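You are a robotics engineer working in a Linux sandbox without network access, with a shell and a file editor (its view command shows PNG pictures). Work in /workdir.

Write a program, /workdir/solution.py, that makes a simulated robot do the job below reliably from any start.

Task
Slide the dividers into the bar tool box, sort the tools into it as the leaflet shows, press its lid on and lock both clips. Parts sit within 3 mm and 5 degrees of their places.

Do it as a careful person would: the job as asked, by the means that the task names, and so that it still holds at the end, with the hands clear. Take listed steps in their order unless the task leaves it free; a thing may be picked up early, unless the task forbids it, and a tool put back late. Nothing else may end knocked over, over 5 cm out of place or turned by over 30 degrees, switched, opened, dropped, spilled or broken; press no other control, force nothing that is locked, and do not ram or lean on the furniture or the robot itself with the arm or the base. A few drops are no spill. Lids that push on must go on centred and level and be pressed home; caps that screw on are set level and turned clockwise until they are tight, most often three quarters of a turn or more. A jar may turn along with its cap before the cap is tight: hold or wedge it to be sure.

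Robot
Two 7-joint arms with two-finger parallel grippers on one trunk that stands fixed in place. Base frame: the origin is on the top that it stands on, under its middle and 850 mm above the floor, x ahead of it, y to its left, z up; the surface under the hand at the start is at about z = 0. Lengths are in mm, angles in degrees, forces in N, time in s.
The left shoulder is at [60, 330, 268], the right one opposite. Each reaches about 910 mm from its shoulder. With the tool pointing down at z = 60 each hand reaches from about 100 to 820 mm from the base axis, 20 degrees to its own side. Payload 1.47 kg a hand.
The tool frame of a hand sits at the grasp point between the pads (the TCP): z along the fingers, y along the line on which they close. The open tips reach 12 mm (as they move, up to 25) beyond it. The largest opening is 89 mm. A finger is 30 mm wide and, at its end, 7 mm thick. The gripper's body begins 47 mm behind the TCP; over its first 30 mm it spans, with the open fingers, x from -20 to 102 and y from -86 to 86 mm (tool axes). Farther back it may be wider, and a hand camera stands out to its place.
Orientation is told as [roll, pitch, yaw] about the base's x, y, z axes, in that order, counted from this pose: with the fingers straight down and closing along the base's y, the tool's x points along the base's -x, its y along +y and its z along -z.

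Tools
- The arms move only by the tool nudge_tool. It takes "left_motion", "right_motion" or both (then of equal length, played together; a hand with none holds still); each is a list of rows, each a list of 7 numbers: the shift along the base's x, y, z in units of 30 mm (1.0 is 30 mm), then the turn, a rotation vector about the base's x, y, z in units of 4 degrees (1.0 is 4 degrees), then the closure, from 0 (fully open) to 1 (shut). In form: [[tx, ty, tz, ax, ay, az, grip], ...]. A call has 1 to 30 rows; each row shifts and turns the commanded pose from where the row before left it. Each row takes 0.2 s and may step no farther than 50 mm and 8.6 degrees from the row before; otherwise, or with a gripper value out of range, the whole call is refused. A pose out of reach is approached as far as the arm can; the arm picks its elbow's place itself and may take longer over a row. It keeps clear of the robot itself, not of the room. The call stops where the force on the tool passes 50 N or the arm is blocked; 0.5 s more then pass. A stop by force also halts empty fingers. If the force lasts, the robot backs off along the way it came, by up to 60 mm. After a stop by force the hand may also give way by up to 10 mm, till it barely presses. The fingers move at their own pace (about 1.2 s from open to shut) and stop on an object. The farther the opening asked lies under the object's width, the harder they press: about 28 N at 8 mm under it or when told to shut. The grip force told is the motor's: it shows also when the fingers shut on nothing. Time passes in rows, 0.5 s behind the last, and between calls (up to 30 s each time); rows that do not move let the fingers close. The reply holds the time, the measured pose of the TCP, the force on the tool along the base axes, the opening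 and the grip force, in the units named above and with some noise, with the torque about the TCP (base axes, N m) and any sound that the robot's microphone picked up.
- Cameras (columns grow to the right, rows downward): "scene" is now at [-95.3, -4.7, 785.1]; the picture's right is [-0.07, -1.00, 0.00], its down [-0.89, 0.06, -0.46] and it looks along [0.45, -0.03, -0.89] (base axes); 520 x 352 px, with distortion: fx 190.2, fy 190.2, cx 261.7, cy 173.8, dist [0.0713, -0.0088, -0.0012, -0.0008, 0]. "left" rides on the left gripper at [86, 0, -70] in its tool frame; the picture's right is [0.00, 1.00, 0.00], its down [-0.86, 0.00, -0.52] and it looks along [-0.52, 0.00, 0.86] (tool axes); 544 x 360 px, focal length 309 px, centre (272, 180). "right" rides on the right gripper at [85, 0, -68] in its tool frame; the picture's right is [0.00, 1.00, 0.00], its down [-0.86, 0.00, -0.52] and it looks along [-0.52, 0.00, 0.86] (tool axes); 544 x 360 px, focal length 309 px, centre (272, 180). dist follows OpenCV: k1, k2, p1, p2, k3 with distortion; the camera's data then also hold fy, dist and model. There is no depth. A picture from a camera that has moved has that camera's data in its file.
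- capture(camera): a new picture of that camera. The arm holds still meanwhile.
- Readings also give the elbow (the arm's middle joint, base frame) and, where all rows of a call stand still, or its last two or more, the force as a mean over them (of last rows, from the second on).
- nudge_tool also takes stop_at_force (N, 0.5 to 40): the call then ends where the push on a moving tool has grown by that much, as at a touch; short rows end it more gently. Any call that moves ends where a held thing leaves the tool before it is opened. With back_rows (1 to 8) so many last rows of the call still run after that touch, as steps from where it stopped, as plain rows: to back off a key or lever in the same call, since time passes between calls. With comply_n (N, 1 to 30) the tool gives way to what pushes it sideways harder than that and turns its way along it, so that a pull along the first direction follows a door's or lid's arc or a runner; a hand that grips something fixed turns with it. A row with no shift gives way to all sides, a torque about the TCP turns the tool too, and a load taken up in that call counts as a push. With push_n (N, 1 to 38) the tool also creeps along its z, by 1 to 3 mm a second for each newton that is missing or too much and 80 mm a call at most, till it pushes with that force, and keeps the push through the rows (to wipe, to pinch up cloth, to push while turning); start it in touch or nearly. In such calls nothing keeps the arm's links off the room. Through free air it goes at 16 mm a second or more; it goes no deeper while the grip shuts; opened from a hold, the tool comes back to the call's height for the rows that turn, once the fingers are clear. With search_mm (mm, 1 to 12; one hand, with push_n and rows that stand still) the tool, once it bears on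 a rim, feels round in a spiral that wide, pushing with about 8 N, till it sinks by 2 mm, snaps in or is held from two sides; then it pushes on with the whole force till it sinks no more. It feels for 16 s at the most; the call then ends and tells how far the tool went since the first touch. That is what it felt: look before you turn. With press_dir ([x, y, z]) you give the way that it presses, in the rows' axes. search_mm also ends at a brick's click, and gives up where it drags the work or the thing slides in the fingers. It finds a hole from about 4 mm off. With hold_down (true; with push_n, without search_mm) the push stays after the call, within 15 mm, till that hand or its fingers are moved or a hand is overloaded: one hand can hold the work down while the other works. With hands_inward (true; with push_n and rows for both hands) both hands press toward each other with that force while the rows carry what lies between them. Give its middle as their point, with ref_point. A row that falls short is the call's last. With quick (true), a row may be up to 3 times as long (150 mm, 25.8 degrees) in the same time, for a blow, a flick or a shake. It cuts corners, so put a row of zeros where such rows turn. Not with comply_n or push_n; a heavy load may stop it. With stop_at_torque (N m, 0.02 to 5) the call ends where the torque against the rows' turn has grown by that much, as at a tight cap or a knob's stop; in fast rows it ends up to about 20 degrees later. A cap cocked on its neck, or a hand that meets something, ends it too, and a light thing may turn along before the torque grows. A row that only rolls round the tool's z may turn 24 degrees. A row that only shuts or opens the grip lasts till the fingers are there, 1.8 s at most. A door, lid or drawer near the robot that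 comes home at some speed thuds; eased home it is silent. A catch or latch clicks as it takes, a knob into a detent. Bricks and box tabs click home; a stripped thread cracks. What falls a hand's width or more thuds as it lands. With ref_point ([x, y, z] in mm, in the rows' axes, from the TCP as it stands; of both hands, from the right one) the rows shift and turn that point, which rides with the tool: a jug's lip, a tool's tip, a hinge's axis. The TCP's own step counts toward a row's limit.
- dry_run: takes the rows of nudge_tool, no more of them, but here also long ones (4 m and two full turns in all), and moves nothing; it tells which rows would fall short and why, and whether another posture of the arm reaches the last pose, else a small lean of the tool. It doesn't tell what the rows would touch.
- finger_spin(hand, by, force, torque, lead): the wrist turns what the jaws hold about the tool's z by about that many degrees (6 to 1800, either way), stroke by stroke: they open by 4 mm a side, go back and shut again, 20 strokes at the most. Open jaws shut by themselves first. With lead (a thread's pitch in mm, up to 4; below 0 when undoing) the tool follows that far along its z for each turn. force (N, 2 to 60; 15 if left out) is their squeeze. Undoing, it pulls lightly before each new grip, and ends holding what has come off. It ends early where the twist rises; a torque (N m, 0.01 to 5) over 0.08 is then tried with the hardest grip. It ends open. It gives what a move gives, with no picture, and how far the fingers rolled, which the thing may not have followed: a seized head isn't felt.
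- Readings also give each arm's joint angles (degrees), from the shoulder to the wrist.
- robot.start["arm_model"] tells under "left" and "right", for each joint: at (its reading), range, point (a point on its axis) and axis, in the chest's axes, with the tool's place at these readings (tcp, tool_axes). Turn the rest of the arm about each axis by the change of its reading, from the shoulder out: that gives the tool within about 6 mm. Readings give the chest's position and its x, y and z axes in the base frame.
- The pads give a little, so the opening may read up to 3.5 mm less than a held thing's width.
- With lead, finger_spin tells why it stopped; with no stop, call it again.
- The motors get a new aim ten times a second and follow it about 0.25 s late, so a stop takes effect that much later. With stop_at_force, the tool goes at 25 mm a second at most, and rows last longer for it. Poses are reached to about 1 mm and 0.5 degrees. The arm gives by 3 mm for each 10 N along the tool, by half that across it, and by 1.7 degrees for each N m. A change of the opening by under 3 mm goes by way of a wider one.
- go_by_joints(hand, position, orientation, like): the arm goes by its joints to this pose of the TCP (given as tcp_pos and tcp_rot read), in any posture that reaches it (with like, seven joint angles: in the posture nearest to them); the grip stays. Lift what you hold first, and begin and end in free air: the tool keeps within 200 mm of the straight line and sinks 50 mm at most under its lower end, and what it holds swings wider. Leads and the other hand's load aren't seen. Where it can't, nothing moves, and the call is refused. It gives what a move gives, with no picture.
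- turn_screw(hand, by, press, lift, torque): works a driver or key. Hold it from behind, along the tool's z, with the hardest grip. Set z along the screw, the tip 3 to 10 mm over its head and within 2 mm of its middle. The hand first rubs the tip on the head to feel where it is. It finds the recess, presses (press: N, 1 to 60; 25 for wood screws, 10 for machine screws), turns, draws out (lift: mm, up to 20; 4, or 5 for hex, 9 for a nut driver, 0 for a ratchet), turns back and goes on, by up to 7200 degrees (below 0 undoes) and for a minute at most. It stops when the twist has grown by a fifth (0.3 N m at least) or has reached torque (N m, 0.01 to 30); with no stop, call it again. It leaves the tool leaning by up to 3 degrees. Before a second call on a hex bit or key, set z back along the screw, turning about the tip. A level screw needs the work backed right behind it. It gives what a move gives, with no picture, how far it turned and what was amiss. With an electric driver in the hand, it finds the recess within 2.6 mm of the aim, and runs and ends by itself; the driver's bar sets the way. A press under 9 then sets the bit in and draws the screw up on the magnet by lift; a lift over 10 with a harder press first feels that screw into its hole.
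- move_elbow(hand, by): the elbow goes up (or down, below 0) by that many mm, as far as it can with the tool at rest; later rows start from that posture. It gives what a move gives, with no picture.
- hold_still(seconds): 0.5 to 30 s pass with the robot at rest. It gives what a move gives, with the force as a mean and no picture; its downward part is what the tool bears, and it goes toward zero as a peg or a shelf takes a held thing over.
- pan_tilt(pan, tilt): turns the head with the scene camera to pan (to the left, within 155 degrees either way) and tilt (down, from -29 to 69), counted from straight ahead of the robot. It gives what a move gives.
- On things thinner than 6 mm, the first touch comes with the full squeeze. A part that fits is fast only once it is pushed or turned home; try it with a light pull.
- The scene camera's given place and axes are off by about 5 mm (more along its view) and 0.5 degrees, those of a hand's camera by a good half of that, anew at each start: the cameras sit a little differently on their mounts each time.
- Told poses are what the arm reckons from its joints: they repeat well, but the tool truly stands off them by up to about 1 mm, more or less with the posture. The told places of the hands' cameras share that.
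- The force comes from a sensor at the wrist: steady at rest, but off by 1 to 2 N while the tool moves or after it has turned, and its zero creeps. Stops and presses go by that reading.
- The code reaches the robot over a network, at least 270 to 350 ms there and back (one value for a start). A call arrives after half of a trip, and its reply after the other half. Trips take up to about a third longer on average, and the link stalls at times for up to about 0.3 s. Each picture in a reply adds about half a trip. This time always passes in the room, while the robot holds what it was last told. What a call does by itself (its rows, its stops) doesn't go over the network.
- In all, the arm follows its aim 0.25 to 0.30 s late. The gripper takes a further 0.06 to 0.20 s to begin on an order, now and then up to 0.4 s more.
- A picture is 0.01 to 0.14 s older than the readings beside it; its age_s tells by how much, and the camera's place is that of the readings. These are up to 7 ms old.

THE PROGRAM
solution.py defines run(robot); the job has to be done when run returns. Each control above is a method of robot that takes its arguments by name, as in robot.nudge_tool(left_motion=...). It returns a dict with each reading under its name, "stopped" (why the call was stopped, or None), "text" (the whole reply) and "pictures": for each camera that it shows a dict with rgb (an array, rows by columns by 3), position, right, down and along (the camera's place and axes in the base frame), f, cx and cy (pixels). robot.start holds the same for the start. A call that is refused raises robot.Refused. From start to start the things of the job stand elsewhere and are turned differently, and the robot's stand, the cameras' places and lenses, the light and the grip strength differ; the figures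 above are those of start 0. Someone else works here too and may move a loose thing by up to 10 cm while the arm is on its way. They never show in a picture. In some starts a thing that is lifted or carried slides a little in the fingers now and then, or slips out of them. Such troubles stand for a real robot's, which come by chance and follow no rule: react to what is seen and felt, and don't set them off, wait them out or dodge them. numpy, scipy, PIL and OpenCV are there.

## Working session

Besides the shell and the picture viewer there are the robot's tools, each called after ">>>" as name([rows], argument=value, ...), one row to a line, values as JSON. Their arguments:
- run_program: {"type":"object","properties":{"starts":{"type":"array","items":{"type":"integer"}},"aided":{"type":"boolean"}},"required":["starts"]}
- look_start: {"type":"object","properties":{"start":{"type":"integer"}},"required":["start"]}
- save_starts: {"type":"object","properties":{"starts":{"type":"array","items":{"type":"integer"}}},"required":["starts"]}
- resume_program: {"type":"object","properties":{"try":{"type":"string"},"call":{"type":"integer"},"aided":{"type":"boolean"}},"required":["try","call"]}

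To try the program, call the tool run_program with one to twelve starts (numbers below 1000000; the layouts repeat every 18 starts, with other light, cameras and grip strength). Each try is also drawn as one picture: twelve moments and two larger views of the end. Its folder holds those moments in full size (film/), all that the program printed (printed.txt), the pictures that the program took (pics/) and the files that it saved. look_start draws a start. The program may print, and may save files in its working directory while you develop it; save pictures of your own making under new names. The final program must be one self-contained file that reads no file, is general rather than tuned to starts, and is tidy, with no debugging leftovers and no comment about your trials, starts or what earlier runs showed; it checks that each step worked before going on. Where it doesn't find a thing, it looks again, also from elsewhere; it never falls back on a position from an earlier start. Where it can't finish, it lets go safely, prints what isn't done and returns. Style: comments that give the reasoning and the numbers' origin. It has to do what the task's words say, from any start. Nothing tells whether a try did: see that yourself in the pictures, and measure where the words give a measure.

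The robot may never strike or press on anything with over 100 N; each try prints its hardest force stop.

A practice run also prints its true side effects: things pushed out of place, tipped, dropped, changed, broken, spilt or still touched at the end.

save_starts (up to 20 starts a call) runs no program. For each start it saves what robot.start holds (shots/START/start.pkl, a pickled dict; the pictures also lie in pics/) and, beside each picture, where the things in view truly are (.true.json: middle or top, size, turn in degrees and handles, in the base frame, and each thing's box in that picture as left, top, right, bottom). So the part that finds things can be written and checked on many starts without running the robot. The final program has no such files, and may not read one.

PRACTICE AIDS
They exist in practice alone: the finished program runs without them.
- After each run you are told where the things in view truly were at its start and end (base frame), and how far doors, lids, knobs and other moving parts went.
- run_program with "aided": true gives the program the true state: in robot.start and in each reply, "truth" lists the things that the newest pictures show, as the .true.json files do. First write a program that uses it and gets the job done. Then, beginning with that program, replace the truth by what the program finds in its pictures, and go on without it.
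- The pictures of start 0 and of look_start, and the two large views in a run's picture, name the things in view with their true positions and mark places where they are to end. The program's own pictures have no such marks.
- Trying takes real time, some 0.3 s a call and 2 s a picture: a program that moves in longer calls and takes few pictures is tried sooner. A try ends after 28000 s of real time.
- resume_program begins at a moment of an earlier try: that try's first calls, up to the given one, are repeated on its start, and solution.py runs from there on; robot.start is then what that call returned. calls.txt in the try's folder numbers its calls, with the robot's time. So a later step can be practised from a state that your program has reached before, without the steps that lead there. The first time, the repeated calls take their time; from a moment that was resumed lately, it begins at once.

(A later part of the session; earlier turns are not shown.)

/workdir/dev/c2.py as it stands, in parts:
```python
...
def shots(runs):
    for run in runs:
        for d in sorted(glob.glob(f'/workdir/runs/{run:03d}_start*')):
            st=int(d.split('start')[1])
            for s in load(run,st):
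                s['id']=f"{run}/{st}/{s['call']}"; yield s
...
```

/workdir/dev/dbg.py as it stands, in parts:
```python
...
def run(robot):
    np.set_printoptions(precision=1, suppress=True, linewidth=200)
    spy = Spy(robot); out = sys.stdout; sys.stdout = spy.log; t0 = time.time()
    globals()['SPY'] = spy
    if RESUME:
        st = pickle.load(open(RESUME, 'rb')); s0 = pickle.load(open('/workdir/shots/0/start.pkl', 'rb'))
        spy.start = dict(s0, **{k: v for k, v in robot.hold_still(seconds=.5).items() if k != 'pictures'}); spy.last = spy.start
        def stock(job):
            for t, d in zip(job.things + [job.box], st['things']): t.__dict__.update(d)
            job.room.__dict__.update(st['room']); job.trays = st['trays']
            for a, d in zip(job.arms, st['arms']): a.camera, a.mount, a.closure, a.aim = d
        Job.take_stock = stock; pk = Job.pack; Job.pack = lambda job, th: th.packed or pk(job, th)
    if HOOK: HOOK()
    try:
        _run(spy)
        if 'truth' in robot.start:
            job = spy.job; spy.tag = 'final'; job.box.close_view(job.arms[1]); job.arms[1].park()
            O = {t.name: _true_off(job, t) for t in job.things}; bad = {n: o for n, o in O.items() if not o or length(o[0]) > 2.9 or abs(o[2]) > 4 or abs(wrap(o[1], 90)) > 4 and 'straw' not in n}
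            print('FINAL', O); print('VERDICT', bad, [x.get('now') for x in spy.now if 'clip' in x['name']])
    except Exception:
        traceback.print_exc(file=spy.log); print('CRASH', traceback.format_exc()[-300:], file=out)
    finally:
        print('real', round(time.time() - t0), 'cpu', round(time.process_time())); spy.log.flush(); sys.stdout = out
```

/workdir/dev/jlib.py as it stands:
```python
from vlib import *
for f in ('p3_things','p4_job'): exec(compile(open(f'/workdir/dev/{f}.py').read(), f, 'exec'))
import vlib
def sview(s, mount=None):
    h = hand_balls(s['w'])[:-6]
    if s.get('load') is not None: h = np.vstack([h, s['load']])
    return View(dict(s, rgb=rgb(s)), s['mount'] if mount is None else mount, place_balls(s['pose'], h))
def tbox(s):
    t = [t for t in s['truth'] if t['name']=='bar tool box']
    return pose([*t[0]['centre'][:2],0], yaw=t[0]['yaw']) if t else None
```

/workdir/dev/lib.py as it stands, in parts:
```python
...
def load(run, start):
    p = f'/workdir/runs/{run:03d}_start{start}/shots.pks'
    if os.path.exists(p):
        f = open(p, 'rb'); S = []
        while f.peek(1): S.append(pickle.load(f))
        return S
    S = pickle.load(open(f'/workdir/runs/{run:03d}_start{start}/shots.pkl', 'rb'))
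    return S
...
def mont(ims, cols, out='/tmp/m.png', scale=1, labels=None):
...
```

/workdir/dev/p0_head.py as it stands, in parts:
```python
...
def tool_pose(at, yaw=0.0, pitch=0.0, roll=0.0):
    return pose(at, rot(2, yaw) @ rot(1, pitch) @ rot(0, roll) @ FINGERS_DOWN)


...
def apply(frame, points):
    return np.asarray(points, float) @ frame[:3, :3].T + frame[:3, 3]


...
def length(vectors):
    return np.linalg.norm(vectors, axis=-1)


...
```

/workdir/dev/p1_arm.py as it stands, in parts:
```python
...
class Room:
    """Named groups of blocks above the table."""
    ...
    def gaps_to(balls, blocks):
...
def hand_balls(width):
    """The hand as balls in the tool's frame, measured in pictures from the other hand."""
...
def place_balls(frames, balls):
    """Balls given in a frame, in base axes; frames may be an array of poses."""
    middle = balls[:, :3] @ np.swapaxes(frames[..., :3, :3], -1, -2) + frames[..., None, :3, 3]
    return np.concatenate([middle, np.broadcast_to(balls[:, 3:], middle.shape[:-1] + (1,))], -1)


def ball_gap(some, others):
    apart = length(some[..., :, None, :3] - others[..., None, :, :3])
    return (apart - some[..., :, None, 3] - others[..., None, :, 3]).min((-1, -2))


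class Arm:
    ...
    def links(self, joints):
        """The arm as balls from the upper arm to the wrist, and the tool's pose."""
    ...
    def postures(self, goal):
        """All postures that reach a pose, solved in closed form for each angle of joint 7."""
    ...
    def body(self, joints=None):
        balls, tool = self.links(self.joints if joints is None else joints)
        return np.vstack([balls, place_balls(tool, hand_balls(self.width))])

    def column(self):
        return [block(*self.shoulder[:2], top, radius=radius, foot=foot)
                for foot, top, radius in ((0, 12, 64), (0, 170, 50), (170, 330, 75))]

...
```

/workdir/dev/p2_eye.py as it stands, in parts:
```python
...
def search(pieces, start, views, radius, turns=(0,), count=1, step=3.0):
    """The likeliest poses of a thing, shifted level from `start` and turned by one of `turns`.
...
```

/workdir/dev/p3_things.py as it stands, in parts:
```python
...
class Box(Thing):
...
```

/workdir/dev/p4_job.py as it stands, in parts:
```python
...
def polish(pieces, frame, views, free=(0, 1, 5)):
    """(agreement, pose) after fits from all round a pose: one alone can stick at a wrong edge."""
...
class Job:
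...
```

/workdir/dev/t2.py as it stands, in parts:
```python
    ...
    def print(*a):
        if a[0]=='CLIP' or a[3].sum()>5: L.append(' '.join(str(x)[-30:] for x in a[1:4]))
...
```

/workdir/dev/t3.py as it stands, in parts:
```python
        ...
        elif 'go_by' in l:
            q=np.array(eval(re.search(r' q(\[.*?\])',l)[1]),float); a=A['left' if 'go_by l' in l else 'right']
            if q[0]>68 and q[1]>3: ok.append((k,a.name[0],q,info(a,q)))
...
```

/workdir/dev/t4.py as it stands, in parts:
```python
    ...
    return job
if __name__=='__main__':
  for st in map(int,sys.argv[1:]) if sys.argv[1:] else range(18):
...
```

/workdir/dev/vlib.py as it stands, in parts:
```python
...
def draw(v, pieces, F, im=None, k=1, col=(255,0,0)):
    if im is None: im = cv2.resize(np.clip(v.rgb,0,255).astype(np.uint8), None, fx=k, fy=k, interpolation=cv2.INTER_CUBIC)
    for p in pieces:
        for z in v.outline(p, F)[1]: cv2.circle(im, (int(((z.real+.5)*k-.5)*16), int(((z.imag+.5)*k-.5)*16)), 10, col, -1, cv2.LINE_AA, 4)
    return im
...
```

View /tmp/m.png

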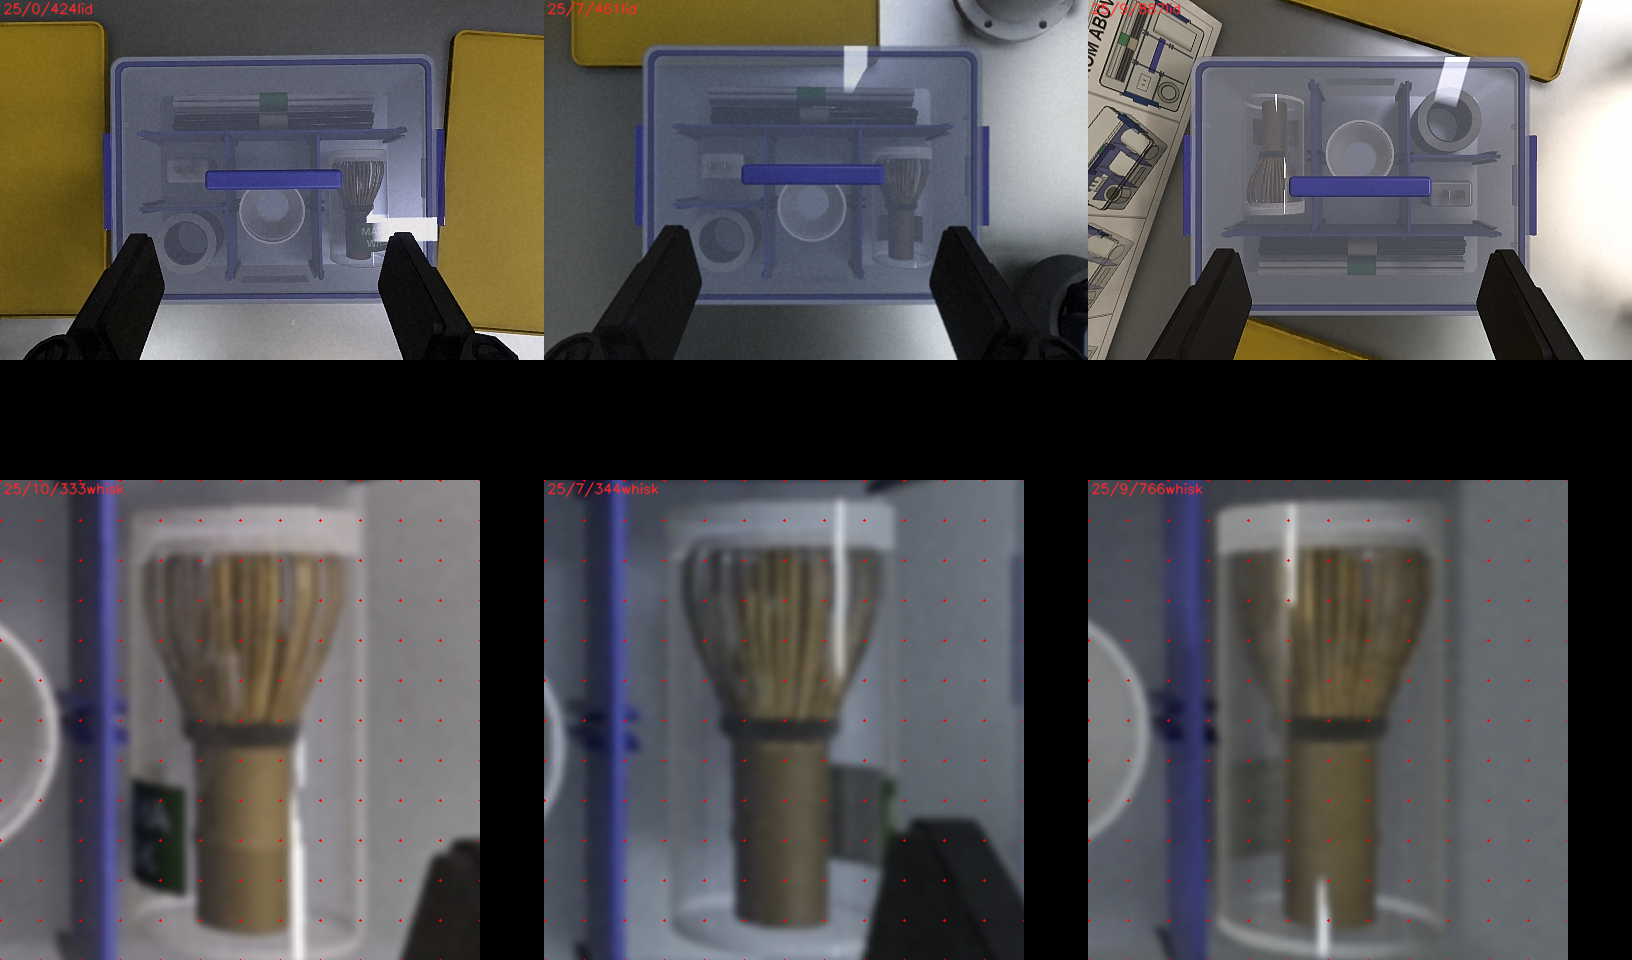

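```bash
cd /workdir; dev/lg 25 0 417 421 200; dev/lg 25 0 434 446 200 | grep -E 'f15|left'; grep -c 'heard' runs/025_start{0,7,9}/log.txt; grep -oh 'heard.*' runs/025_start*/log.txt | cut -c1-40| sort | uniq -c; echo; dev/lg 25 0 160 186 | cut -c1-140; echo; dev/lg 25 0 631 657 140
```

```text
#417 r d=[0.2,0.5,-15.6] [331.5,-68.7,151.9] [0.1,-20.2,89.2] F[-0.1,0,-0.7] w=14.1/28 INHAND[1,1,-1] tilt 0/0
#418 r {f15} d=[-0.5,-0.4,-33.8] [331.1,-69.3,126.2] [0,-20.4,89.2] F[-0.3,-1.5,0.6] w=14.1/28.3 INHAND[1,0,0] tilt 0/0 heard: snap FORCE
#419 r {f15} d=[-0.1,0.2,-8.1] [332.2,-68.1,126.4] [-0.1,-20.3,89.7] F[1.1,-0.2,-0.3] w=14.1/27.9 INHAND[1,0,0] tilt 0/0 FORCE
left 8.5
#420 r d=[0,0,0] [331.3,-68.3,126.2] [0.2,-19.6,89.6] F[0,-0.1,0] w=30.4/0
#421 r d=[0,0,48.6] [331.1,-68.8,174.9] [0.1,-19.7,89.6] F[0.1,0.1,-0.1] w=30.4/0.1
#435 r {f15} d=[0,0.8,-32.5] [336.1,-57,130.1] [-0.4,-0.1,-90.4] F[0.2,0,-1.4] w=14.1/28 INHAND[-2,-1,0] tilt 1/0 FORCE
#436 r {f15} d=[-0.1,-0.6,-13.5] [336.8,-57.2,127.5] [-0.4,0.4,-90.4] F[-0.1,-0.2,0.1] w=14.1/27.8 INHAND[-1,-1,-1] tilt 2/1 FORCE
#437 r {f15} d=[-0.8,-0.4,-10.9] [335.9,-56.6,127.6] [0.1,0.2,-90.4] F[-0.5,0.4,0.5] w=14.1/27.5 INHAND[-2,-1,-1] tilt 2/0 FORCE
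left 11
#442 r {f15} d=[-0.2,0.4,-33.5] [336.3,-57.3,127.2] [-0.7,0.2,-90.3] F[-0.1,0.3,0.3] w=14.1/27.9 INHAND[-2,-1,0] tilt 2/1 FORCE
#443 r {f15} d=[-0.3,-0.3,-10.6] [335.8,-57.5,127.5] [-0.2,0.1,-90.4] F[-0.4,-0.9,1.4] w=14.1/27.8 INHAND[-2,-1,-1] tilt 2/0 FORCE
left 10.9
runs/025_start0/log.txt:15
runs/025_start7/log.txt:23
runs/025_start9/log.txt:22
      2 heard: click
     27 heard: pop
      5 heard: snap
      3 heard: snap stopped in row 11 (left hand
      2 heard: snap stopped in row 11 (right han
      5 heard: snap stopped in row 12 (left hand
     10 heard: snap stopped in row 12 (right han
      1 heard: snap stopped in row 4 (left hand)
      4 heard: snap stopped in row 4 (right hand
      2 heard: thud
      1 heard: thud stopped (right hand): the he

#160 go_by l [439.3,331.5,323.3] [-13.8,16.4,-149.8] F[-0.2,-0.3,0.1] w=88.5/0.3 q[0,-24,10,127,-18,73,46]
#161 go_by l [294.9,-59.5,216.1] [0,30.9,179.5] F[-0.3,0,-0.3] w=88.5/0 q[50,-9,19,134,-35,48,92]
SPOT box True 0.88 0.26 [332. -62. 0.] err [ 1.7 -0.1 -43. ] -0.1
#163 go_by l [479.1,36,136] [0,31.3,-150.1] F[-0.1,0,0] w=88.9/0.1 q[48,11,-3,124,-44,45,106]
SPOT charger True 0.96 0.23 [513. 55. 29.] err [1.8 0.2 0. ] -0
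CHOOSE charger left 1.2 grasp 0 24 
#165 l d=[0,0,0] [480.2,36.6,135.8] [0,31.2,-150.1] F[-0.1,0,-0.1] w=44.1/0
#166 go_by l [512.6,55,170.7] [0.1,0.1,-133] F[-0.2,0,0.4] w=44.1/0.1 q[32,14,-1,109,0,57,78]
#167 l d=[0.2,0.2,-78.4] [513.6,55.6,92.1] [-0.1,0.1,-133] F[-0.1,-0.1,0.1] w=44.1/0.1
STILL charger True 0.71
#169 l {f4} d=[-0.8,-0.4,-41.8] [512.2,55.5,50.3] [-0.1,0.1,-133] F[0,0.1,0] w=44.1/0.1
#170 l d=[0,0,0] [512.3,55.6,50.5] [-0.3,-0.4,-133] F[0,0.1,0.1] w=23.9/27.9
#171 l d=[0,0,14] [512.3,55.8,64.5] [-0.2,-0.4,-133] F[0,-0.1,-0.4] w=23.9/28.2
#172 l d=[0,0,106.4] [511.7,55.8,171.2] [0,-0.3,-133] F[-0.1,-0.1,0] w=23.9/27.9
#173 go_by l [339.6,19,170.8] [0.2,0,89.9] F[0.2,-0.2,-0.2] w=23.9/27.9 q[48,-6,0,133,0,53,-42] INHAND[2,1,0] tilt 1/0
STILL box True 0.41
#175 l d=[0.6,0,-36.3] [340.5,19.3,133.6] [-0.3,0.1,90] F[0.2,-0.5,-0.1] w=23.9/27.9 INHAND[1,1,0] tilt 0/0
#176 l {f3} d=[-0.3,-0.3,-82.1] [340.9,18.5,54.5] [0,-0.1,89.7] F[0,0.3,0.5] w=23.9/27.7 INHAND[1,1,0] tilt 0/0 FORCE
left 3.1
#177 l d=[0,0,0] [340.6,19.5,54.8] [0,-0.1,89.7] F[0.2,0.1,-0.1] w=30/0.1
#178 l d=[0,0,120.5] [340,19.5,174.1] [0,-0.1,89.7] F[0,0.2,-0.4] w=30/0
#179 l d=[0,0,0] [340.4,19.2,174.4] [0,-0.1,89.7] F[0.2,-0.1,0] w=88.9/0
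#180 go_by l [369.3,-61.8,216.2] [-0.2,31.1,-0.1] F[0.3,0.3,-0.1] w=88.9/0 q[35,25,8,87,18,92,-140]
SPOT box True 0.84 [331. -62. 0.] err [ 1.4 -0.3 -43. ] -0.1
INSPECT charger 0.89 [ 2.2 0.3 -0. ] 2.1 true ([2, 2, 0], 0, 0)
CHOOSE charger left 0.1 grasp 0 24 
#182 l d=[0,0,0] [369.3,-61.5,215.8] [-0.1,31.1,0] F[0.2,0.1,-0.2] w=44.1/0.1
#183 go_by l [339.9,16.9,170.7] [0,0,92] F[0.1,0.1,-0.3] w=44.1/0 q[44,-5,4,133,0,52,-40]
#184 l d=[0.2,-0.5,-74.4] [340.5,16.2,95.2] [0.1,-0.1,92] F[0.2,0.4,-0.6] w=44.1/0.1
#185 l {f4} d=[-0.4,0.2,-40.9] [340.6,16.5,75.2] [0,0,92] F[-0.2,-0.1,0.7] w=44.1/0 FORCE
#186 l {f4} d=[-0.5,-0.1,-20.9] [340.9,16.4,75.2] [0,0,92] F[-0.2,0.4,0.5] w=44.1/0 FORCE
left 20.9
RAISE Trouble it was not where it had been seen

#631 l d=[0,0,0] [380.8,-57.5,216.3] [0,31,-0.4] F[0.1,0.3,0] w=0/22.8
#632 go_by l [339.5,27.3,173.9] [-0.1,0.1,90.9] F[0.3,0.2,0.2] w=0/22.8 q[44,-7,3,134,0,53,-42]
#633 l d=[0.1,-0.3,-47.2] [339.5,27.1,127] [0.1,-0.1,90.8] F[0,0.3,-0.1] w=0/22.2
#634 l {f4} d=[0,0,-24] [339.6,26.8,115] [0.1,0,90.8] F[-0.5,0.4,1.1] w=0/22.6 FORCE
#635 l d=[0,0,-7] [340.3,26.2,114.8] [0,0.1,90.7] F[-4.5,4,14.6] w=0/22.4
#636 r d=[0,0,0] [230.5,-533.1,408.8] [0.2,0,129.9] F[-0.1,0.2,-0.1] w=59.7/0.1
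#637 go_by r [343.2,-241.5,145.9] [0.4,-30,90.9] F[-0.1,-0.2,0.3] w=59.7/0 q[0,-27,-1,160,37,55,64]
#638 r d=[0.2,-0.1,-97] [343.7,-241,48.7] [-0.4,-29.9,91] F[0.3,0.1,0.7] w=59.7/0.1
#639 r d=[-0.5,11.9,0.2] [342.9,-229.4,48.6] [-0.4,-29.9,90.9] F[-0.1,-0.2,0.5] w=59.7/0
#640 r {f18} d=[-0.1,20.1,46.9] [345.7,-222.5,102.8] [0.1,-30.4,90.4] F[-0.5,-1.5,2.3] w=59.7/0.5 FORCE
#641 r d=[-2.3,-19.1,43.1] [342.2,-241.1,144.9] [0.1,-29.7,90.8] F[-0.1,0.1,-0.1] w=59.7/0
#642 go_by r [230.1,-533.3,409.3] [-0.4,0.2,129.8] F[-0.1,0.5,-0.3] w=59.7/0 q[-49,-38,-1,120,0,98,0]
#643 l d=[0,0,8] [340.9,26.5,122.8] [-0.1,0.1,90.9] F[-0.2,0.1,-0.1] w=0/22.7
#644 l d=[0,0,60] [340.9,26.4,183] [-0.2,0.1,90.9] F[-0.1,-0.1,-0.3] w=0/23
CLIP right 60
#645 l d=[0,0,0] [341.1,26.2,182.8] [-0.1,0.1,90.9] F[-0.1,-0.1,-0.1] w=0/23.1
#646 go_by l [339.4,27.1,174.6] [-0.1,0,90.9] F[-0.3,0,0.3] w=0/23.1 q[43,-7,4,134,1,53,-42]
#647 l d=[0.2,-0.1,-47.9] [340.1,26.9,127] [-0.1,0,90.9] F[-0.2,-0.2,0.2] w=0/22
#648 l {f4} d=[0,0,-24] [340.1,27.2,115.1] [-0.1,0,90.9] F[0,-0.2,0.7] w=0/22.2 FORCE
#649 l d=[0,0,-7] [341.3,26.2,115] [-0.3,0.1,90.9] F[-1.8,3.6,13.5] w=0/21.5
#650 r d=[0,0,0] [230.6,-533.1,408.8] [-0.2,0,129.8] F[-0.2,0.4,-0.6] w=59.7/0
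#651 go_by r [343.5,-239.3,149.9] [0.1,-19.9,91.1] F[0,0.1,0] w=59.7/0 q[5,-30,1,160,26,52,78]
#652 r d=[-0.2,-0,-97.1] [343.2,-239.2,52.8] [-0.1,-20.1,90.8] F[0,0.1,-0.1] w=59.7/0.1
#653 r d=[-0.1,12.4,-0] [343.2,-226.7,52.7] [-0.2,-20.1,90.8] F[-0.1,0.1,-0.3] w=59.7/0.1
#654 r {f18} d=[-0.2,19.6,47.1] [343.6,-210.2,99.9] [-0.2,-20,90.1] F[0.1,-7.5,0.9] w=60/0.8 heard: click
#655 r d=[0.5,-32,50] [343.7,-240.3,150.1] [-0.2,-20.1,90.7] F[0.1,0.2,-0.1] w=59.7/0
#656 go_by r [230,-533.8,409.2] [0,0.1,130] F[0.1,0.6,-0.2] w=59.7/0 q[-49,-38,-1,120,0,98,0]
#657 l d=[0,0,8] [339.6,27.4,115.6] [-0.1,0,90.9] F[-0.1,-0.1,-0.1] w=0/22.7
```

```bash
cd /workdir; grep -h REFUSED runs/02[45]_start*/log.txt | sed -E 's/\{.*//; s/-?[0-9.]+/N/g' | sort | uniq -c; dev/lg 25 9 495 522 250 | sed -E 's/([0-9])\.[0-9]{2,}/\1/g; s/REFUSED go_by_joints/REF/' | awk '/^REF/{n++; if(n>4) next} 1'; echo; dev/lg 25 10 249 262 ; dev/lg 25 10 270 280 | grep -v REF; grep -B2 'fell short' runs/025_start7/log.txt | cut -c1-420
```

```text
     39    REFUSED go_by_joints it found no way there; nothing moved 
#495 go_by r [230.9,-534,408.9] [0.1,-0.2,129.9] F[-0.1,-0.1,-1.2] w=88.3/0.1 q[-49,-38,-1,120,0,98,1]
#496 go_by l [465.6,291.3,317.7] [10.1,17.6,162.6] F[0.1,-0.3,-0.2] w=88.8/0.1 q[4,-25,-5,131,15,61,-26]
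#497 go_by l [371.8,-35.6,216] [0.1,31,106] F[0.9,-0.8,-0.6] w=88.8/0.1 q[54,-12,-7,142,30,25,-52]
SPOT box True 0 0 [385. -71. 0.] err [ 0.8 -0.2 -43. ] -0.2
#499 go_by l [205.3,79.9,385.8] [0.2,0,67.9] F[0.6,-0.5,-1] w=88.8/0.1 q[58,-35,1,122,1,93,-53]
#500 go_by l [-7.9,178,373.5] [-0.1,31.3,-150.1] F[0.1,0.5,-1.4] w=88.8/0 q[58,-58,40,125,4,117,110]
#501 go_by l [-8.5,178.3,123.9] [0.2,31.3,-150] F[-0.6,0.9,-1.4] w=88.8/0.3 q[64,-62,67,159,30,86,120]
SPOT sticker roll True 0 [ 23. 196. 20.] err [ 1. -0.6 0. ] -39
CHOOSE sticker roll left 5.3 grasp 0.8 57.5 RELAY
#503 l d=[0,0,0] [-8.5,178.3,123.8] [0.3,31.1,-150] F[-0.4,0.9,-1.6] w=77.5/0.1
#504 go_by l [13.5,189.6,154.8] [0.1,-44.9,35.8] F[-0.1,0.6,-2] w=77.5/0 q[74,-33,53,154,4,89,-34]
#505 l d=[-0,-0.1,-78.1] [13.8,189.4,76.8] [0.1,-45.1,35.9] F[0.2,0.4,-2.3] w=77.5/0
STILL sticker roll True 0
#507 l {f4} d=[-0.3,0.1,-42.1] [13.8,189.3,33.7] [0,-44.9,35.9] F[-0.3,-0.2,-0.2] w=77.5/0
#508 l d=[0,0,0] [13.9,189.4,33.7] [0,-44.9,35.8] F[0,-0.3,0.6] w=58.1/26.8
#509 l d=[0,0,14] [13.7,189.8,48.3] [0,-44.9,35.9] F[0,-0.4,-0.2] w=58.1/27 INHAND[-41,-394,42] tilt 0/45
#510 l d=[0,0,105.1] [13.4,190.1,153.6] [-0.2,-45,36.3] F[0.3,-0.5,-0.2] w=58.1/27 INHAND[35,-394,116] tilt 0/45
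#511 l d=[0,0,21.2] [13.9,189.7,175.3] [-0.3,-45,36.3] F[-0.2,0,-0.7] w=58.1/27 INHAND[1,0,0] tilt 0/0
#512 go_by l [14.3,188.9,255.5] [-0.3,-45,36.3] F[-0.3,-0.5,-0.5] w=57.2/25.9 q[75,-42,44,143,0,106,-42] INHAND[2,0,-1] tilt 1/0
REF it found no way there; nothing moved {'hand': 'left', 'position': [-7, 178, 373], 'orientation': [-0, 31, -150], 'like': [57.8, -58.3,
#513 go_by l [14.7,188.3,335.1] [-0.2,-45,36.3] F[-0.2,-0.5,-0.6] w=57.2/26.2 q[76,-42,39,132,-6,118,-46] INHAND[1,0,-1] tilt 1/0
REF it found no way there; nothing moved {'hand': 'left', 'position': [-7, 178, 373], 'orientation': [-0, 31, -150], 'like': [57.8, -58.3,
REF it found no way there; nothing moved {'hand': 'left', 'position': [-7, 178, 373], 'orientation': [-0, 31, -150], 'like': [57.8, -58.3,
REF it found no way there; nothing moved {'hand': 'left', 'position': [-7, 178, 373], 'orientation': [-0, 31, -150], 'like': [57.8, -58.3,
RAISE NoWay the left arm finds no clear way to [191. 500. 154.]
#514 go_by l [14.1,189.4,153.6] [-0.1,-45.1,35.8] F[-0.3,0.1,-0.5] w=57.2/25.6 q[74,-33,54,154,4,88,-33] INHAND[1,0,-1] tilt 1/0
#515 l d=[-0.4,0.3,-39.9] [13,190,114.2] [0.1,-44.9,36.1] F[-0.3,-0.5,-0.3] w=57.2/25.4 INHAND[1,0,-1] tilt 0/0
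#516 l {f3} d=[0.7,-0.3,-83.5] [13.8,189.9,34.2] [0.3,-45,36.1] F[0.1,0.1,1.2] w=57.2/25.4 INHAND[1,0,-1] tilt 0/0 FORCE
left 3.5
#517 l d=[0,0,0] [13.7,189.9,34.2] [0.2,-45,36] F[0.1,-0.1,-0.3] w=77.2/0
#518 l d=[0,0,140.8] [13,189.9,175.2] [0,-45,36] F[0,0.2,-0.1] w=77.2/0.1
sticker roll: the left arm finds no clear way to [191. 500. 154.]
CHOOSE sticker roll left 5.7 grasp 0.3 57.5 RELAY
#519 l d=[0,0,0] [13.1,189.8,175.3] [0,-45,36] F[-0.1,0,0] w=88.8/0.1
#520 go_by l [-8.6,177.9,123.3] [0.1,31.2,-150] F[-0.8,0.7,0.6] w=88.8/0 q[64,-61,67,159,30,85,120]
SPOT sticker roll True 0 [ 23. 195. 20.] err [ 0.8 -0.6 0. ] -9
CHOOSE sticker roll left 5.7 grasp 0.3 57.5 RELAY
#522 l d=[0,0,0] [-8.6,177.9,123.2] [0,31.2,-150.1] F[-0.6,0.2,0.7] w=78/0

#249 go_by r [230,-533.8,408.9] [-0.1,0,130] F[0.4,-0.1,-0.8] w=88.7/0.1 q[-49,-38,0,120,0,98,0]
#250 go_by l [481.1,234.9,405.9] [8.3,15.5,147.9] F[0.2,-0.8,-0.2] w=88.7/0 q[-4,-17,8,109,17,79,-32]
#251 go_by l [299.6,-158.8,216.9] [0,31.3,78.6] F[0.7,-0.9,-0.2] w=88.7/0 q[36,2,22,125,37,34,-70]
SPOT box True 0.90 0.22 [ 293. -195. 0.] err [ 1.1 1.1 -43. ] -0.6
#253 go_by l [204.3,79.7,385.9] [0,0,50.1] F[0.3,-1.1,0] w=88.7/0.2 q[60,-35,0,122,0,93,-70]
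#254 go_by l [-31.6,151,290.4] [0.4,31.3,-179.5] F[0.2,-0.7,-0.6] w=88.7/0 q[62,-74,49,141,16,100,86]
#255 go_by l [-31.4,150.5,130.1] [-0.2,31.2,179.9] F[0.2,-0.5,-0.7] w=88.7/0.1 q[69,-74,72,158,36,82,94]
SPOT cup 3 True 1.00 [ 6. 149. 24.] err [-0.4 -0.1 0. ] -7
CHOOSE cup 3 left 6.3 grasp 1 51.5 
#257 l d=[0,0,0] [-31.4,150.4,130.2] [-0.1,31,179.9] F[0.3,-1,-0.3] w=71.7/0
RAISE NoWay the left arm finds no clear way to [ 3. 147. 178.]
#258 l d=[0,0,44.8] [-31.5,150.4,175.3] [0,30.9,179.9] F[0.2,-0.6,-0.7] w=71.7/0.1
cup 3: the left arm finds no clear way to [ 3. 147. 178.]
CHOOSE cup 3 right 6.4 grasp 1 51.5 
#259 go_by l [-31.3,150.2,424.4] [0.1,30.7,-179.9] F[-0.2,-1,-0.1] w=71.7/0.1 q[66,-56,38,118,0,111,90]
#260 go_by l [249.6,213.6,433.7] [-8.4,11.1,-157.3] F[0.2,-0.3,-0.6] w=71.7/0 q[8,-47,19,119,0,104,45]
#261 go_by l [230,533.6,408.4] [-0.1,-0.3,-130.1] F[-0.3,-0.5,0] w=71.7/0 q[-49,-38,-1,120,0,98,0]
#262 go_by r [300.4,-157.7,215.4] [0.3,31.3,78.7] F[0.9,-0.1,-0.2] w=88.7/0.3 q[33,-11,14,131,-13,87,152]
#270 r d=[0,-0,-77.8] [6.5,145.4,101.1] [-0.1,15.1,-54.1] F[0.5,0.8,0.6] w=72.1/0
STILL cup 3 True 0.94
#272 r {f4} d=[0.1,0.2,-42.9] [6.8,145.7,57.1] [-0.1,15.1,-53.7] F[0.4,-0.2,-0.3] w=72.1/0.1
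#273 r d=[0,0,0] [6.7,145.8,57.5] [-0.1,15.1,-53.8] F[0,-0.3,0.4] w=50.7/23.7
#274 r d=[0,0,14] [6.8,145.4,70.8] [-0.1,15.1,-53.8] F[-0.3,-0.3,-0.4] w=50.7/24.2 INHAND[-11,0,0] tilt 0/30
#275 r d=[0,0,106] [6.4,145.5,177.3] [-0.1,15.1,-53.7] F[0,-0.5,-0.7] w=50.7/24.4 INHAND[-11,0,-1] tilt 0/30
#276 go_by r [155.5,52.9,106.6] [-5.8,-9,-41] F[0.3,-0.7,-0.1] w=50.7/23.9 q[12,8,67,133,-15,54,-49] INHAND[0,0,0] tilt 25/25
#277 go_by r [245.9,-36.6,167.7] [-14.1,-8.5,-31.8] F[-0.2,-0.4,-0.3] w=50.7/24.7 q[24,-9,37,134,-2,68,-86] INHAND[-1,0,0] tilt 28/27
#278 go_by r [299.8,-173,177.5] [0.1,15.1,-11.8] F[-0.3,0.1,0.3] w=50.7/23.9 q[33,-23,-7,147,7,68,-144] INHAND[-1,0,0] tilt 0/0
STILL box True 0.79
#280 r d=[0.1,0.5,-8] [300.3,-171.6,169.3] [0.1,15,-11.8] F[0.3,-0.3,0.2] w=50.7/23.9 INHAND[0,1,0] tilt 0/0
   #312 nudge l  d=[-0.4,-2.9,-24.1] t=633.5 [184.4,-129.2,157.2] [0.1,-17.9,88.7] F[0.3,0.0,-0.4] T[-0.02,0.05,0.01] w=53.6/27.4 INHAND[1,-1,1] tilt 78/78
   #313 nudge l {'stop_at_force': 3} d=[-0.5,-0.2,-66.6] t=636.6 [183.7,-129.7,108.7] [-0.3,-18.1,88.9] F[0.2,-0.8,-0.1] T[0.01,0.03,0.02] w=53.6/27.6 INHAND[0,0,1] tilt 78/78 left hand out of reach, approached as far as the arm can: row 11 (row 11: the arm would meet the other arm; short by 4.0 mm and 0.0 degrees)
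RAISE NoWay the left arm fell short
--
   #318 nudge l  d=[0.0,0.0,0.0] t=650.9 [393.2,167.6,104.1] [0.1,59.8,-72.3] F[0.3,-0.1,0.0] T[0.02,0.02,0.03] w=76.2/0.0
   #319 nudge l  d=[0.0,0.0,70.9] t=652.5 [392.3,168.0,174.8] [0.1,59.6,-72.3] F[0.1,0.2,0.1] T[-0.02,0.01,0.02] w=76.2/0.1
whisk: the left arm fell short
--
STILL box True 0.66
   #411 nudge l  d=[0.1,-0.6,-46.1] t=822.6 [196.0,-189.8,231.8] [0.2,19.3,0.6] F[0.3,-0.1,-0.1] T[-0.01,0.07,-0.01] w=19.6/28.3 INHAND[0,0,0] tilt 19/19 left hand out of reach, approached as far as the arm can: row 1 (row 1: the arm would meet the other arm; short by 16.0 mm and 0.0 degrees)
RAISE NoWay the left arm fell short
--
   #415 nudge l  d=[0.0,0.0,0.0] t=834.9 [444.0,-250.5,34.0] [0.2,-0.1,-179.3] F[0.1,-0.3,-0.2] T[0.04,0.02,0.0] w=27.4/0.1
   #416 nudge l  d=[0.0,0.0,140.4] t=837.1 [443.9,-250.3,175.1] [0.2,-0.1,-179.3] F[0.2,-0.4,0.1] T[0.06,0.03,0.0] w=27.4/0.1
black straws: the left arm fell short
```

```bash
cd /workdir/dev; cat > c3.py <<'E'
from jlib import *
import re
class R: start=pickle.load(open('/workdir/shots/0/start.pkl','rb'))
job=Job(R); A={'l':job.arms[0],'r':job.arms[1]}
def feats(arm,q0,q1,w):
    balls,tools=arm.links(np.linspace(q0,q1,25)); hand=place_balls(tools,hand_balls(w)); P=tools[:,:3,3]
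    mast=job.room.groups['mast']; o=arm.other.body()
    return np.array([Room.gaps_to(hand,mast).min(),Room.gaps_to(balls,mast).min(),Room.gaps_to(hand,arm.column()).min(),Room.gaps_to(balls[:,5:],arm.column()).min(),ball_gap(hand,balls[:,:3]).min(),
      Room.gaps_to(hand,arm.other.column()).min(),Room.gaps_to(balls,arm.other.column()).min(),ball_gap(hand,o).min(),ball_gap(balls,o).min(),
      200-length(P-np.linspace(P[0],P[-1],25)).max(),50+P[:,2].min()-min(P[0,2],P[-1,2])]).round()
def scan(runs):
  ok=[];bad=[]
  for f in sum([glob.glob(f'/workdir/runs/{r:03d}_start*/log.txt') for r in runs],[]):
    W={'l':89,'r':89}; known=set()
    for l in open(f):
        m=re.match(r'   #\d+ (go_by|nudge) ([lr]) .*t=\S+ (\[.*?\]) (\[.*?\]) .* w=([\d.]+)',l)
        if m:
            h=m[2]; arm=A[h]; W[h]=min(float(m[5]),89)
            if m[1]=='go_by':
                q=np.array(eval(re.search(r'q(\[.*?\])',l)[1]),float)
                if len(known)==2: ok.append(feats(arm,arm.joints,q,W[h]))
                known.add(h)
            else:
                o=arm.postures(tool_pose(eval(m[3]),*eval(m[4])[::-1]))
                if not len(o): continue
                q=o[length(o-arm.joints).argmin()]
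                if 'out of reach' in l: print('short',feats(arm,q,q,W[h]),l[l.index('(row'):][:80])
            arm.joints=q
        elif 'REFUSED go' in l:
            k=eval(l[l.index('{'):]); h=k['hand'][0]; bad.append(feats(A[h],A[h].joints,np.array(k['like']),W[h]))
  ok=np.array(ok); print('hand-mast link-mast hand-col link-col hand-upper hand-ocol link-ocol hand-o link-o bulge sink'); print(len(ok)); print(np.sort(ok,0)[[0,2,10]]); print(np.unique((np.array(bad)/6).round()*6,axis=0))
if __name__=='__main__': scan(eval(sys.argv[1]))
E
python3 c3.py 23,24,25
```

```text
short [116. 123. 373. 262. 305.  60.  52.  78.  61. 200.  50.] (row 11: the arm would meet the other arm; short by 4.0 mm and 0.0 degrees)

short [204. 162. 407. 289. 302.  63. 170.  60. 154. 200.  50.] (row 1: the arm would meet the other arm; short by 16.0 mm and 0.0 degrees)

hand-mast link-mast hand-col link-col hand-upper hand-ocol link-ocol hand-o link-o bulge sink
2284
[[-18. -81.  27.  51.  62.  36.  51.  35.  44.  51.  -5.]
 [ 26.  17.  28.  53.  64.  39.  75.  52.  69.  53.  27.]
 [ 37.  31.  28.  53.  81.  56.  85.  77.  93.  55.  38.]]
[[-36. -84. 324. 324. 162.  78. 246. -48.  84. 126.  48.]
 [-36. -84. 324. 324. 198.  72. 216. -36.  84. 120.  48.]
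 [-30. -84. 324. 318. 216.  78. 210. -24.  96.  78.  48.]
 [-30. -84. 324. 324. 216.  72. 210. -30.  84. 102.  48.]
 [ 24.  36.  36. 150. 114. 312. 348. 210. 198. 192.  48.]
 [ 36.  30.  36.  78.  84. 312. 330. 240. 216. 180.  48.]
 [ 36.  36.  30.  78.  96. 318. 336. 264. 240. 186.  48.]
 [ 36.  36.  30. 192.  96. 324. 372. 216. 198. 198.  48.]
 [ 36.  36.  42. 108.  96. 318. 360. 228. 204. 192.  48.]
 [ 36.  42.  24.  78.  96. 324. 336. 264. 246. 186.  48.]
 [ 36.  42.  48.  84.  96. 324. 342. 228. 210. 174.  48.]
 [ 42.  36.  30.  84.  96. 324. 342. 240. 216. 192.  48.]
 [ 42.  36.  42. 108. 108. 324. 360. 228. 210. 192.  48.]
 [ 42.  42.  30.  78.  96. 324. 348. 222. 204. 180.  48.]
 [ 42.  42.  48.  78.  96. 336. 348. 228. 210. 186.  48.]
 [ 42.  48.  42.  78.  96. 330. 348. 228. 216. 186.  48.]
 [ 42.  48.  42.  84.  96. 324. 342. 234. 216. 186.  48.]
 [ 42.  48.  42. 138.  90. 324. 372. 228. 216. 198.  48.]
 [ 48.  36.  30.  78. 108. 336. 336. 240. 216. 192.  48.]
 [204. 150. 408. 288. 276.  48. 174.  60. 156. 186.  48.]
 [204. 150. 408. 288. 300.  48. 174.  60. 156. 180.  48.]
 [342.  96. 234. 288.  60. 444. 246. 426. 222. 180.  48.]
 [342.  96. 234. 288.  66. 450. 246. 426. 222. 180.  48.]]
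```

```bash
cd /workdir/dev; cat t4.py; cd ..; dev/lg 25 10 263 269 | grep -v REF; grep -A1 -h 'REFUSED' runs/024_start0/log.txt | sed -E 's/([0-9])\.[0-9]{2,}/\1/g' | cut -c1-220
```

```text
# offline feasibility with truth
import sys,pickle,time
for f in ('p0_head','p2_eye','p1_arm','p3_things','p4_job'): exec(compile(open(f+'.py').read(),f+'.py','exec'))
np.set_printoptions(precision=1,suppress=True,linewidth=200)
A=pickle.load(open('truth18.pkl','rb'))
def mkjob(st):
    class Rb: start=pickle.load(open(f'../shots/{st}/start.pkl','rb'))
    job=Job(Rb); T=sorted(A[st],key=lambda t:t['centre'][1]); used=[]
    key={'long':'long','left':'cross','righ':'cross','shor':'short','char':'spare','stic':'stick','cup ':'small','whis':'cased','whit':'straw','blac':'straw','lid':'tool box lid','box':'bar tool'}
    for th in job.things+[job.box]:
        t=[t for t in T if t['name'].startswith(key[th.name[:4]]) and not any(t is u for u in used)][0]; used.append(t)
        F=pose(t['centre'],yaw=t['yaw']); job.note(th,at_height(F,0) if th is job.box else F)
    x,y=job.things[0].pose[:2,3]; lf=[t['centre'] for t in T if 'leaflet' in t['name']]; lx,ly=lf[0][:2] if lf else (x+290,y-400)
    job.note_leaflet(pose([lx-27,ly,133])); P=pose([x+271+8,y+117+8,0])
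    job.room.groups['pitchers']=[block(*apply(P,top),radius=r) for top,r in (((-8,-8,309),112),((-109,30,280),40),((140,-138,285),108),((15,-160,260),35))]
    job.room.groups['unseen']=[block(300,y,260,500,200) for y in (900,-900)]
    return job
if __name__=='__main__':
  for st in map(int,sys.argv[1:]) if sys.argv[1:] else range(18):
    job=mkjob(st); t0=time.time(); L=[]
    for th in job.things:
        try:
            r=job.choose(th,[])
            if r.cost>6 or not r.into_box: L.append(f'{"" if r.into_box else "RELAY "}{th.name} {r.arm.name[0]} {r.cost:.1f}')
        except Trouble as e: L.append('!!!'+th.name+str(th.pose[:2,3]))
        job.note(th,job.box.pose@th.place); th.packed=True
    t1=time.time()
    for e in (0,180):
        E=job.box.pose@pose(yaw=e); W=job.clip_ways(E); tm=next(job.clip_teams(E),None)
        L.append(f'clip {len(W)} '+(f'{tm[0].name[0]} w{tm[1]} {[round(w[0],1) for w in W if np.array_equal(w[3],tm[2]) and w[1] is tm[0]][0]}' if tm else '!!!'))
    print(st,round(t1-t0,1),round(time.time()-t1,1),job.box.pose[:2,3],round(heading(job.box.pose[:,0])),' | '.join(L))
SPOT box True 0.88 0.14 [ 291. -196. 0.] err [ -0.7 -0.2 -43. ] -0.7
RAISE NoWay the right arm finds no clear way to [-33. 149. 129.]
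RAISE NoWay the right arm finds no clear way to [-43. 166. 121.]
RAISE NoWay the right arm finds no clear way to [-38. 150. 126.]
RAISE NoWay the right arm finds no clear way to [-52. 149. 116.]
#264 go_by r [106.5,30.1,546.9] [-32.7,8.3,98.7] F[0.5,0.7,-0.7] w=88.7/0 q[5,-38,56,80,1,106,138]
RAISE NoWay the right arm finds no clear way to [-63. 168. 101.]
#265 go_by r [306.2,115.9,241.5] [-4.3,15.4,177.7] F[0.3,0.2,-0.7] w=88.7/0 q[0,0,66,118,-16,53,76]
#266 go_by r [46.3,111.3,118.1] [-33.7,26.7,-106.7] F[0.6,0.7,0.4] w=88.7/0 q[-12,38,83,155,-34,0,15]
SPOT cup 3 True 0.78 [ 4. 149. 24.] err [-1.6 -0.4 0. ] -7
CHOOSE cup 3 right 6.4 grasp 1 51.5 
#268 r d=[0,0,0] [46.3,111.2,117.8] [-33.8,26.6,-106.8] F[0.4,0.9,0.2] w=72.1/0.1
#269 go_by r [6.6,145.6,178] [0.1,14.9,-54.1] F[0.5,0,0.6] w=72.1/0 q[1,27,97,132,-30,42,-10]
   REFUSED go_by_joints it found no way there; nothing moved {'hand': 'right', 'position': [371, -157, 468], 'orientation': [-0, 31, -0], 'like': [-120, -57, 52, 53, 55, 167, 148.0]}
   #48 go_by r  t=103.3 [273.7,-297.3,558.9] [-1.6,3.0,66.0] F[0.4,0.2,0.0] T[-0,0.1,0] w=88.9/0.0 q[-78,-46,27,82,25,135,74]
```

```bash
cd /workdir/dev; grep -h 'SPOT black' ../runs/02[345]_start*/log.txt | cut -c1-110; cat >> jlib.py <<'E'
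def restore(run, st, call):
    class R: start=pickle.load(open('/workdir/shots/0/start.pkl','rb'))
    job=Job(R); s=pickle.load(open(f'/workdir/runs/{run:03d}_start{st}/state{call}.pkl','rb'))
    for t, d in zip(job.things + [job.box], s['things']): t.__dict__.update(d)
    job.room.__dict__.update(s['room']); job.trays = s['trays']
    return job
E
```

```text
SPOT black straws True 0.72 0.37 0.32 0.30 [ 338. -248.   15.] err [2.  4.7 0. ] -2.6
SPOT black straws True 0.61 0.46 0.41 0.33 [ 295. -352.   15.] err [-1.4  3.8  0. ] -2.8
SPOT black straws True 0.67 0.41 0.37 0.31 [ 358. -255.   15.] err [-0.5  2.4  0. ] 2.4
SPOT black straws True 0.74 0.41 0.34 0.33 [ 383. -241.   15.] err [-1.8  2.5  0. ] -2.0
SPOT black straws True 0.70 0.35 0.31 0.27 [ 338. -249.   15.] err [1.6 4.1 0. ] 2.2
SPOT black straws True 0.75 [ 336. -252.   15.] err [0.4 1.1 0. ] -0.2
SPOT black straws True 0.64 0.46 0.42 0.39 [ 294. -352.   15.] err [-2.2  4.3  0. ] -3.1
SPOT black straws True 0.72 0.40 0.40 0.34 [ 357. -255.   15.] err [-1.1  2.4  0. ] 2.1
SPOT black straws True 0.72 0.39 0.38 0.35 [ 383. -240.   15.] err [-1.7  2.7  0. ] -2.1
SPOT black straws True 0.83 0.43 0.42 0.42 [ 337. -253.   15.] err [1.2 0.4 0. ] -0.1
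SPOT black straws True 0.70 0.20 [ 337. -250.   15.] err [1.  3.4 0. ] -2.6
SPOT black straws True 0.60 0.54 0.41 0.41 [ 295. -352.   15.] err [-1.3  4.3  0. ] -3.4
SPOT black straws True 0.73 [ 295. -351.   15.] err [-0.8  4.9  0. ] -0.6
SPOT black straws True 0.73 0.38 0.34 0.31 [ 357. -255.   15.] err [-1.   2.2  0. ] 2.1
SPOT black straws True 0.66 [ 358. -252.   15.] err [0.1 5.2 0. ] -0.2
SPOT black straws True 0.83 [ 356. -250.   15.] err [-1.8  2.5  0. ] -1.6
SPOT black straws True 0.74 0.41 0.38 0.36 [ 383. -241.   15.] err [-1.8  2.5  0. ] -2.1
SPOT black straws True 0.90 [ 383. -243.   15.] err [-1.7  0.2  0. ] 0.4
```

```bash
cd /workdir/dev; python3 - <<'E'
from c2 import *
R=collections.defaultdict(list); ims=[]; L=[]; seen=set()
for s in shots((24,25)):
    if s['tag']!='still_there box' or tbox(s) is None: continue
    v=sview(s); B=tbox(s); sc,F=polish(Box.pieces,s['box'],[v])
    c=apply(s['pose'],s['load'][:,:3].mean(0)); t=min(s['truth'],key=lambda t:length(c-t['centre']))
    y=s['pose'][:3,1]; h=(t['centre']-c)@y if length(c-t['centre'])<15 else np.nan
    st=s['id'].split('/')[1]
    R[st,s['hand']].append([*(s['box']-B)[:2,3],*(F-B)[:2,3],sc,h,*y[:2]])
    if t['name'] not in seen and st=='0': seen.add(t['name']); ims.append(draw(v,Box.pieces,F)); L.append(s['id']+' %.2f'%sc)
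for k,r in sorted(R.items()):
    r=np.array(r); ok=np.isfinite(r[:,5]); hand=np.linalg.lstsq(r[ok,6:8],r[ok,5],rcond=None)[0]
    print(k,len(r),'top',np.median(r[:,:2],0),'hover',np.median(r[:,2:4],0),'sd',r[:,2:4].std(0),'bad',(length(r[:,2:4])>3).sum(),'score %.2f'%r[:,4].min(),'hand',hand)
mont(ims[:9],3,labels=L)
E
```

```text
('0', 'left') 13 top [ 1.27 -0.76] hover [ 0.72 -0.96] sd [2.71 1.82] bad 4 score 0.00 hand [-0.95 -0.69]
('0', 'right') 39 top [0.86 2.03] hover [0.54 0.86] sd [3.14 3.2 ] bad 25 score 0.00 hand [-0.57 -0.37]
('10', 'left') 13 top [0.81 0.46] hover [-0.46  0.42] sd [10.8   2.52] bad 4 score 0.27 hand [0.29 0.13]
('10', 'right') 6 top [-0.85 -0.65] hover [-2.95  0.89] sd [5.69 1.59] bad 4 score 0.29 hand [41.41 -8.16]
('7', 'left') 32 top [0.79 0.15] hover [ 1.25 -0.13] sd [2.37 2.08] bad 19 score 0.00 hand [0.22 0.02]
('7', 'right') 9 top [-1.84  0.91] hover [-1.84  1.45] sd [1.86 2.16] bad 6 score 0.00 hand [-4.32 -0.  ]
('9', 'left') 36 top [ 0.99 -0.01] hover [ 1.1  -0.76] sd [1.27 1.69] bad 11 score 0.00 hand [-0.07  0.16]
('9', 'right') 52 top [-0.37 -3.31] hover [-1.03 -0.76] sd [1.66 3.31] bad 21 score 0.00 hand [0.22 0.51]
```

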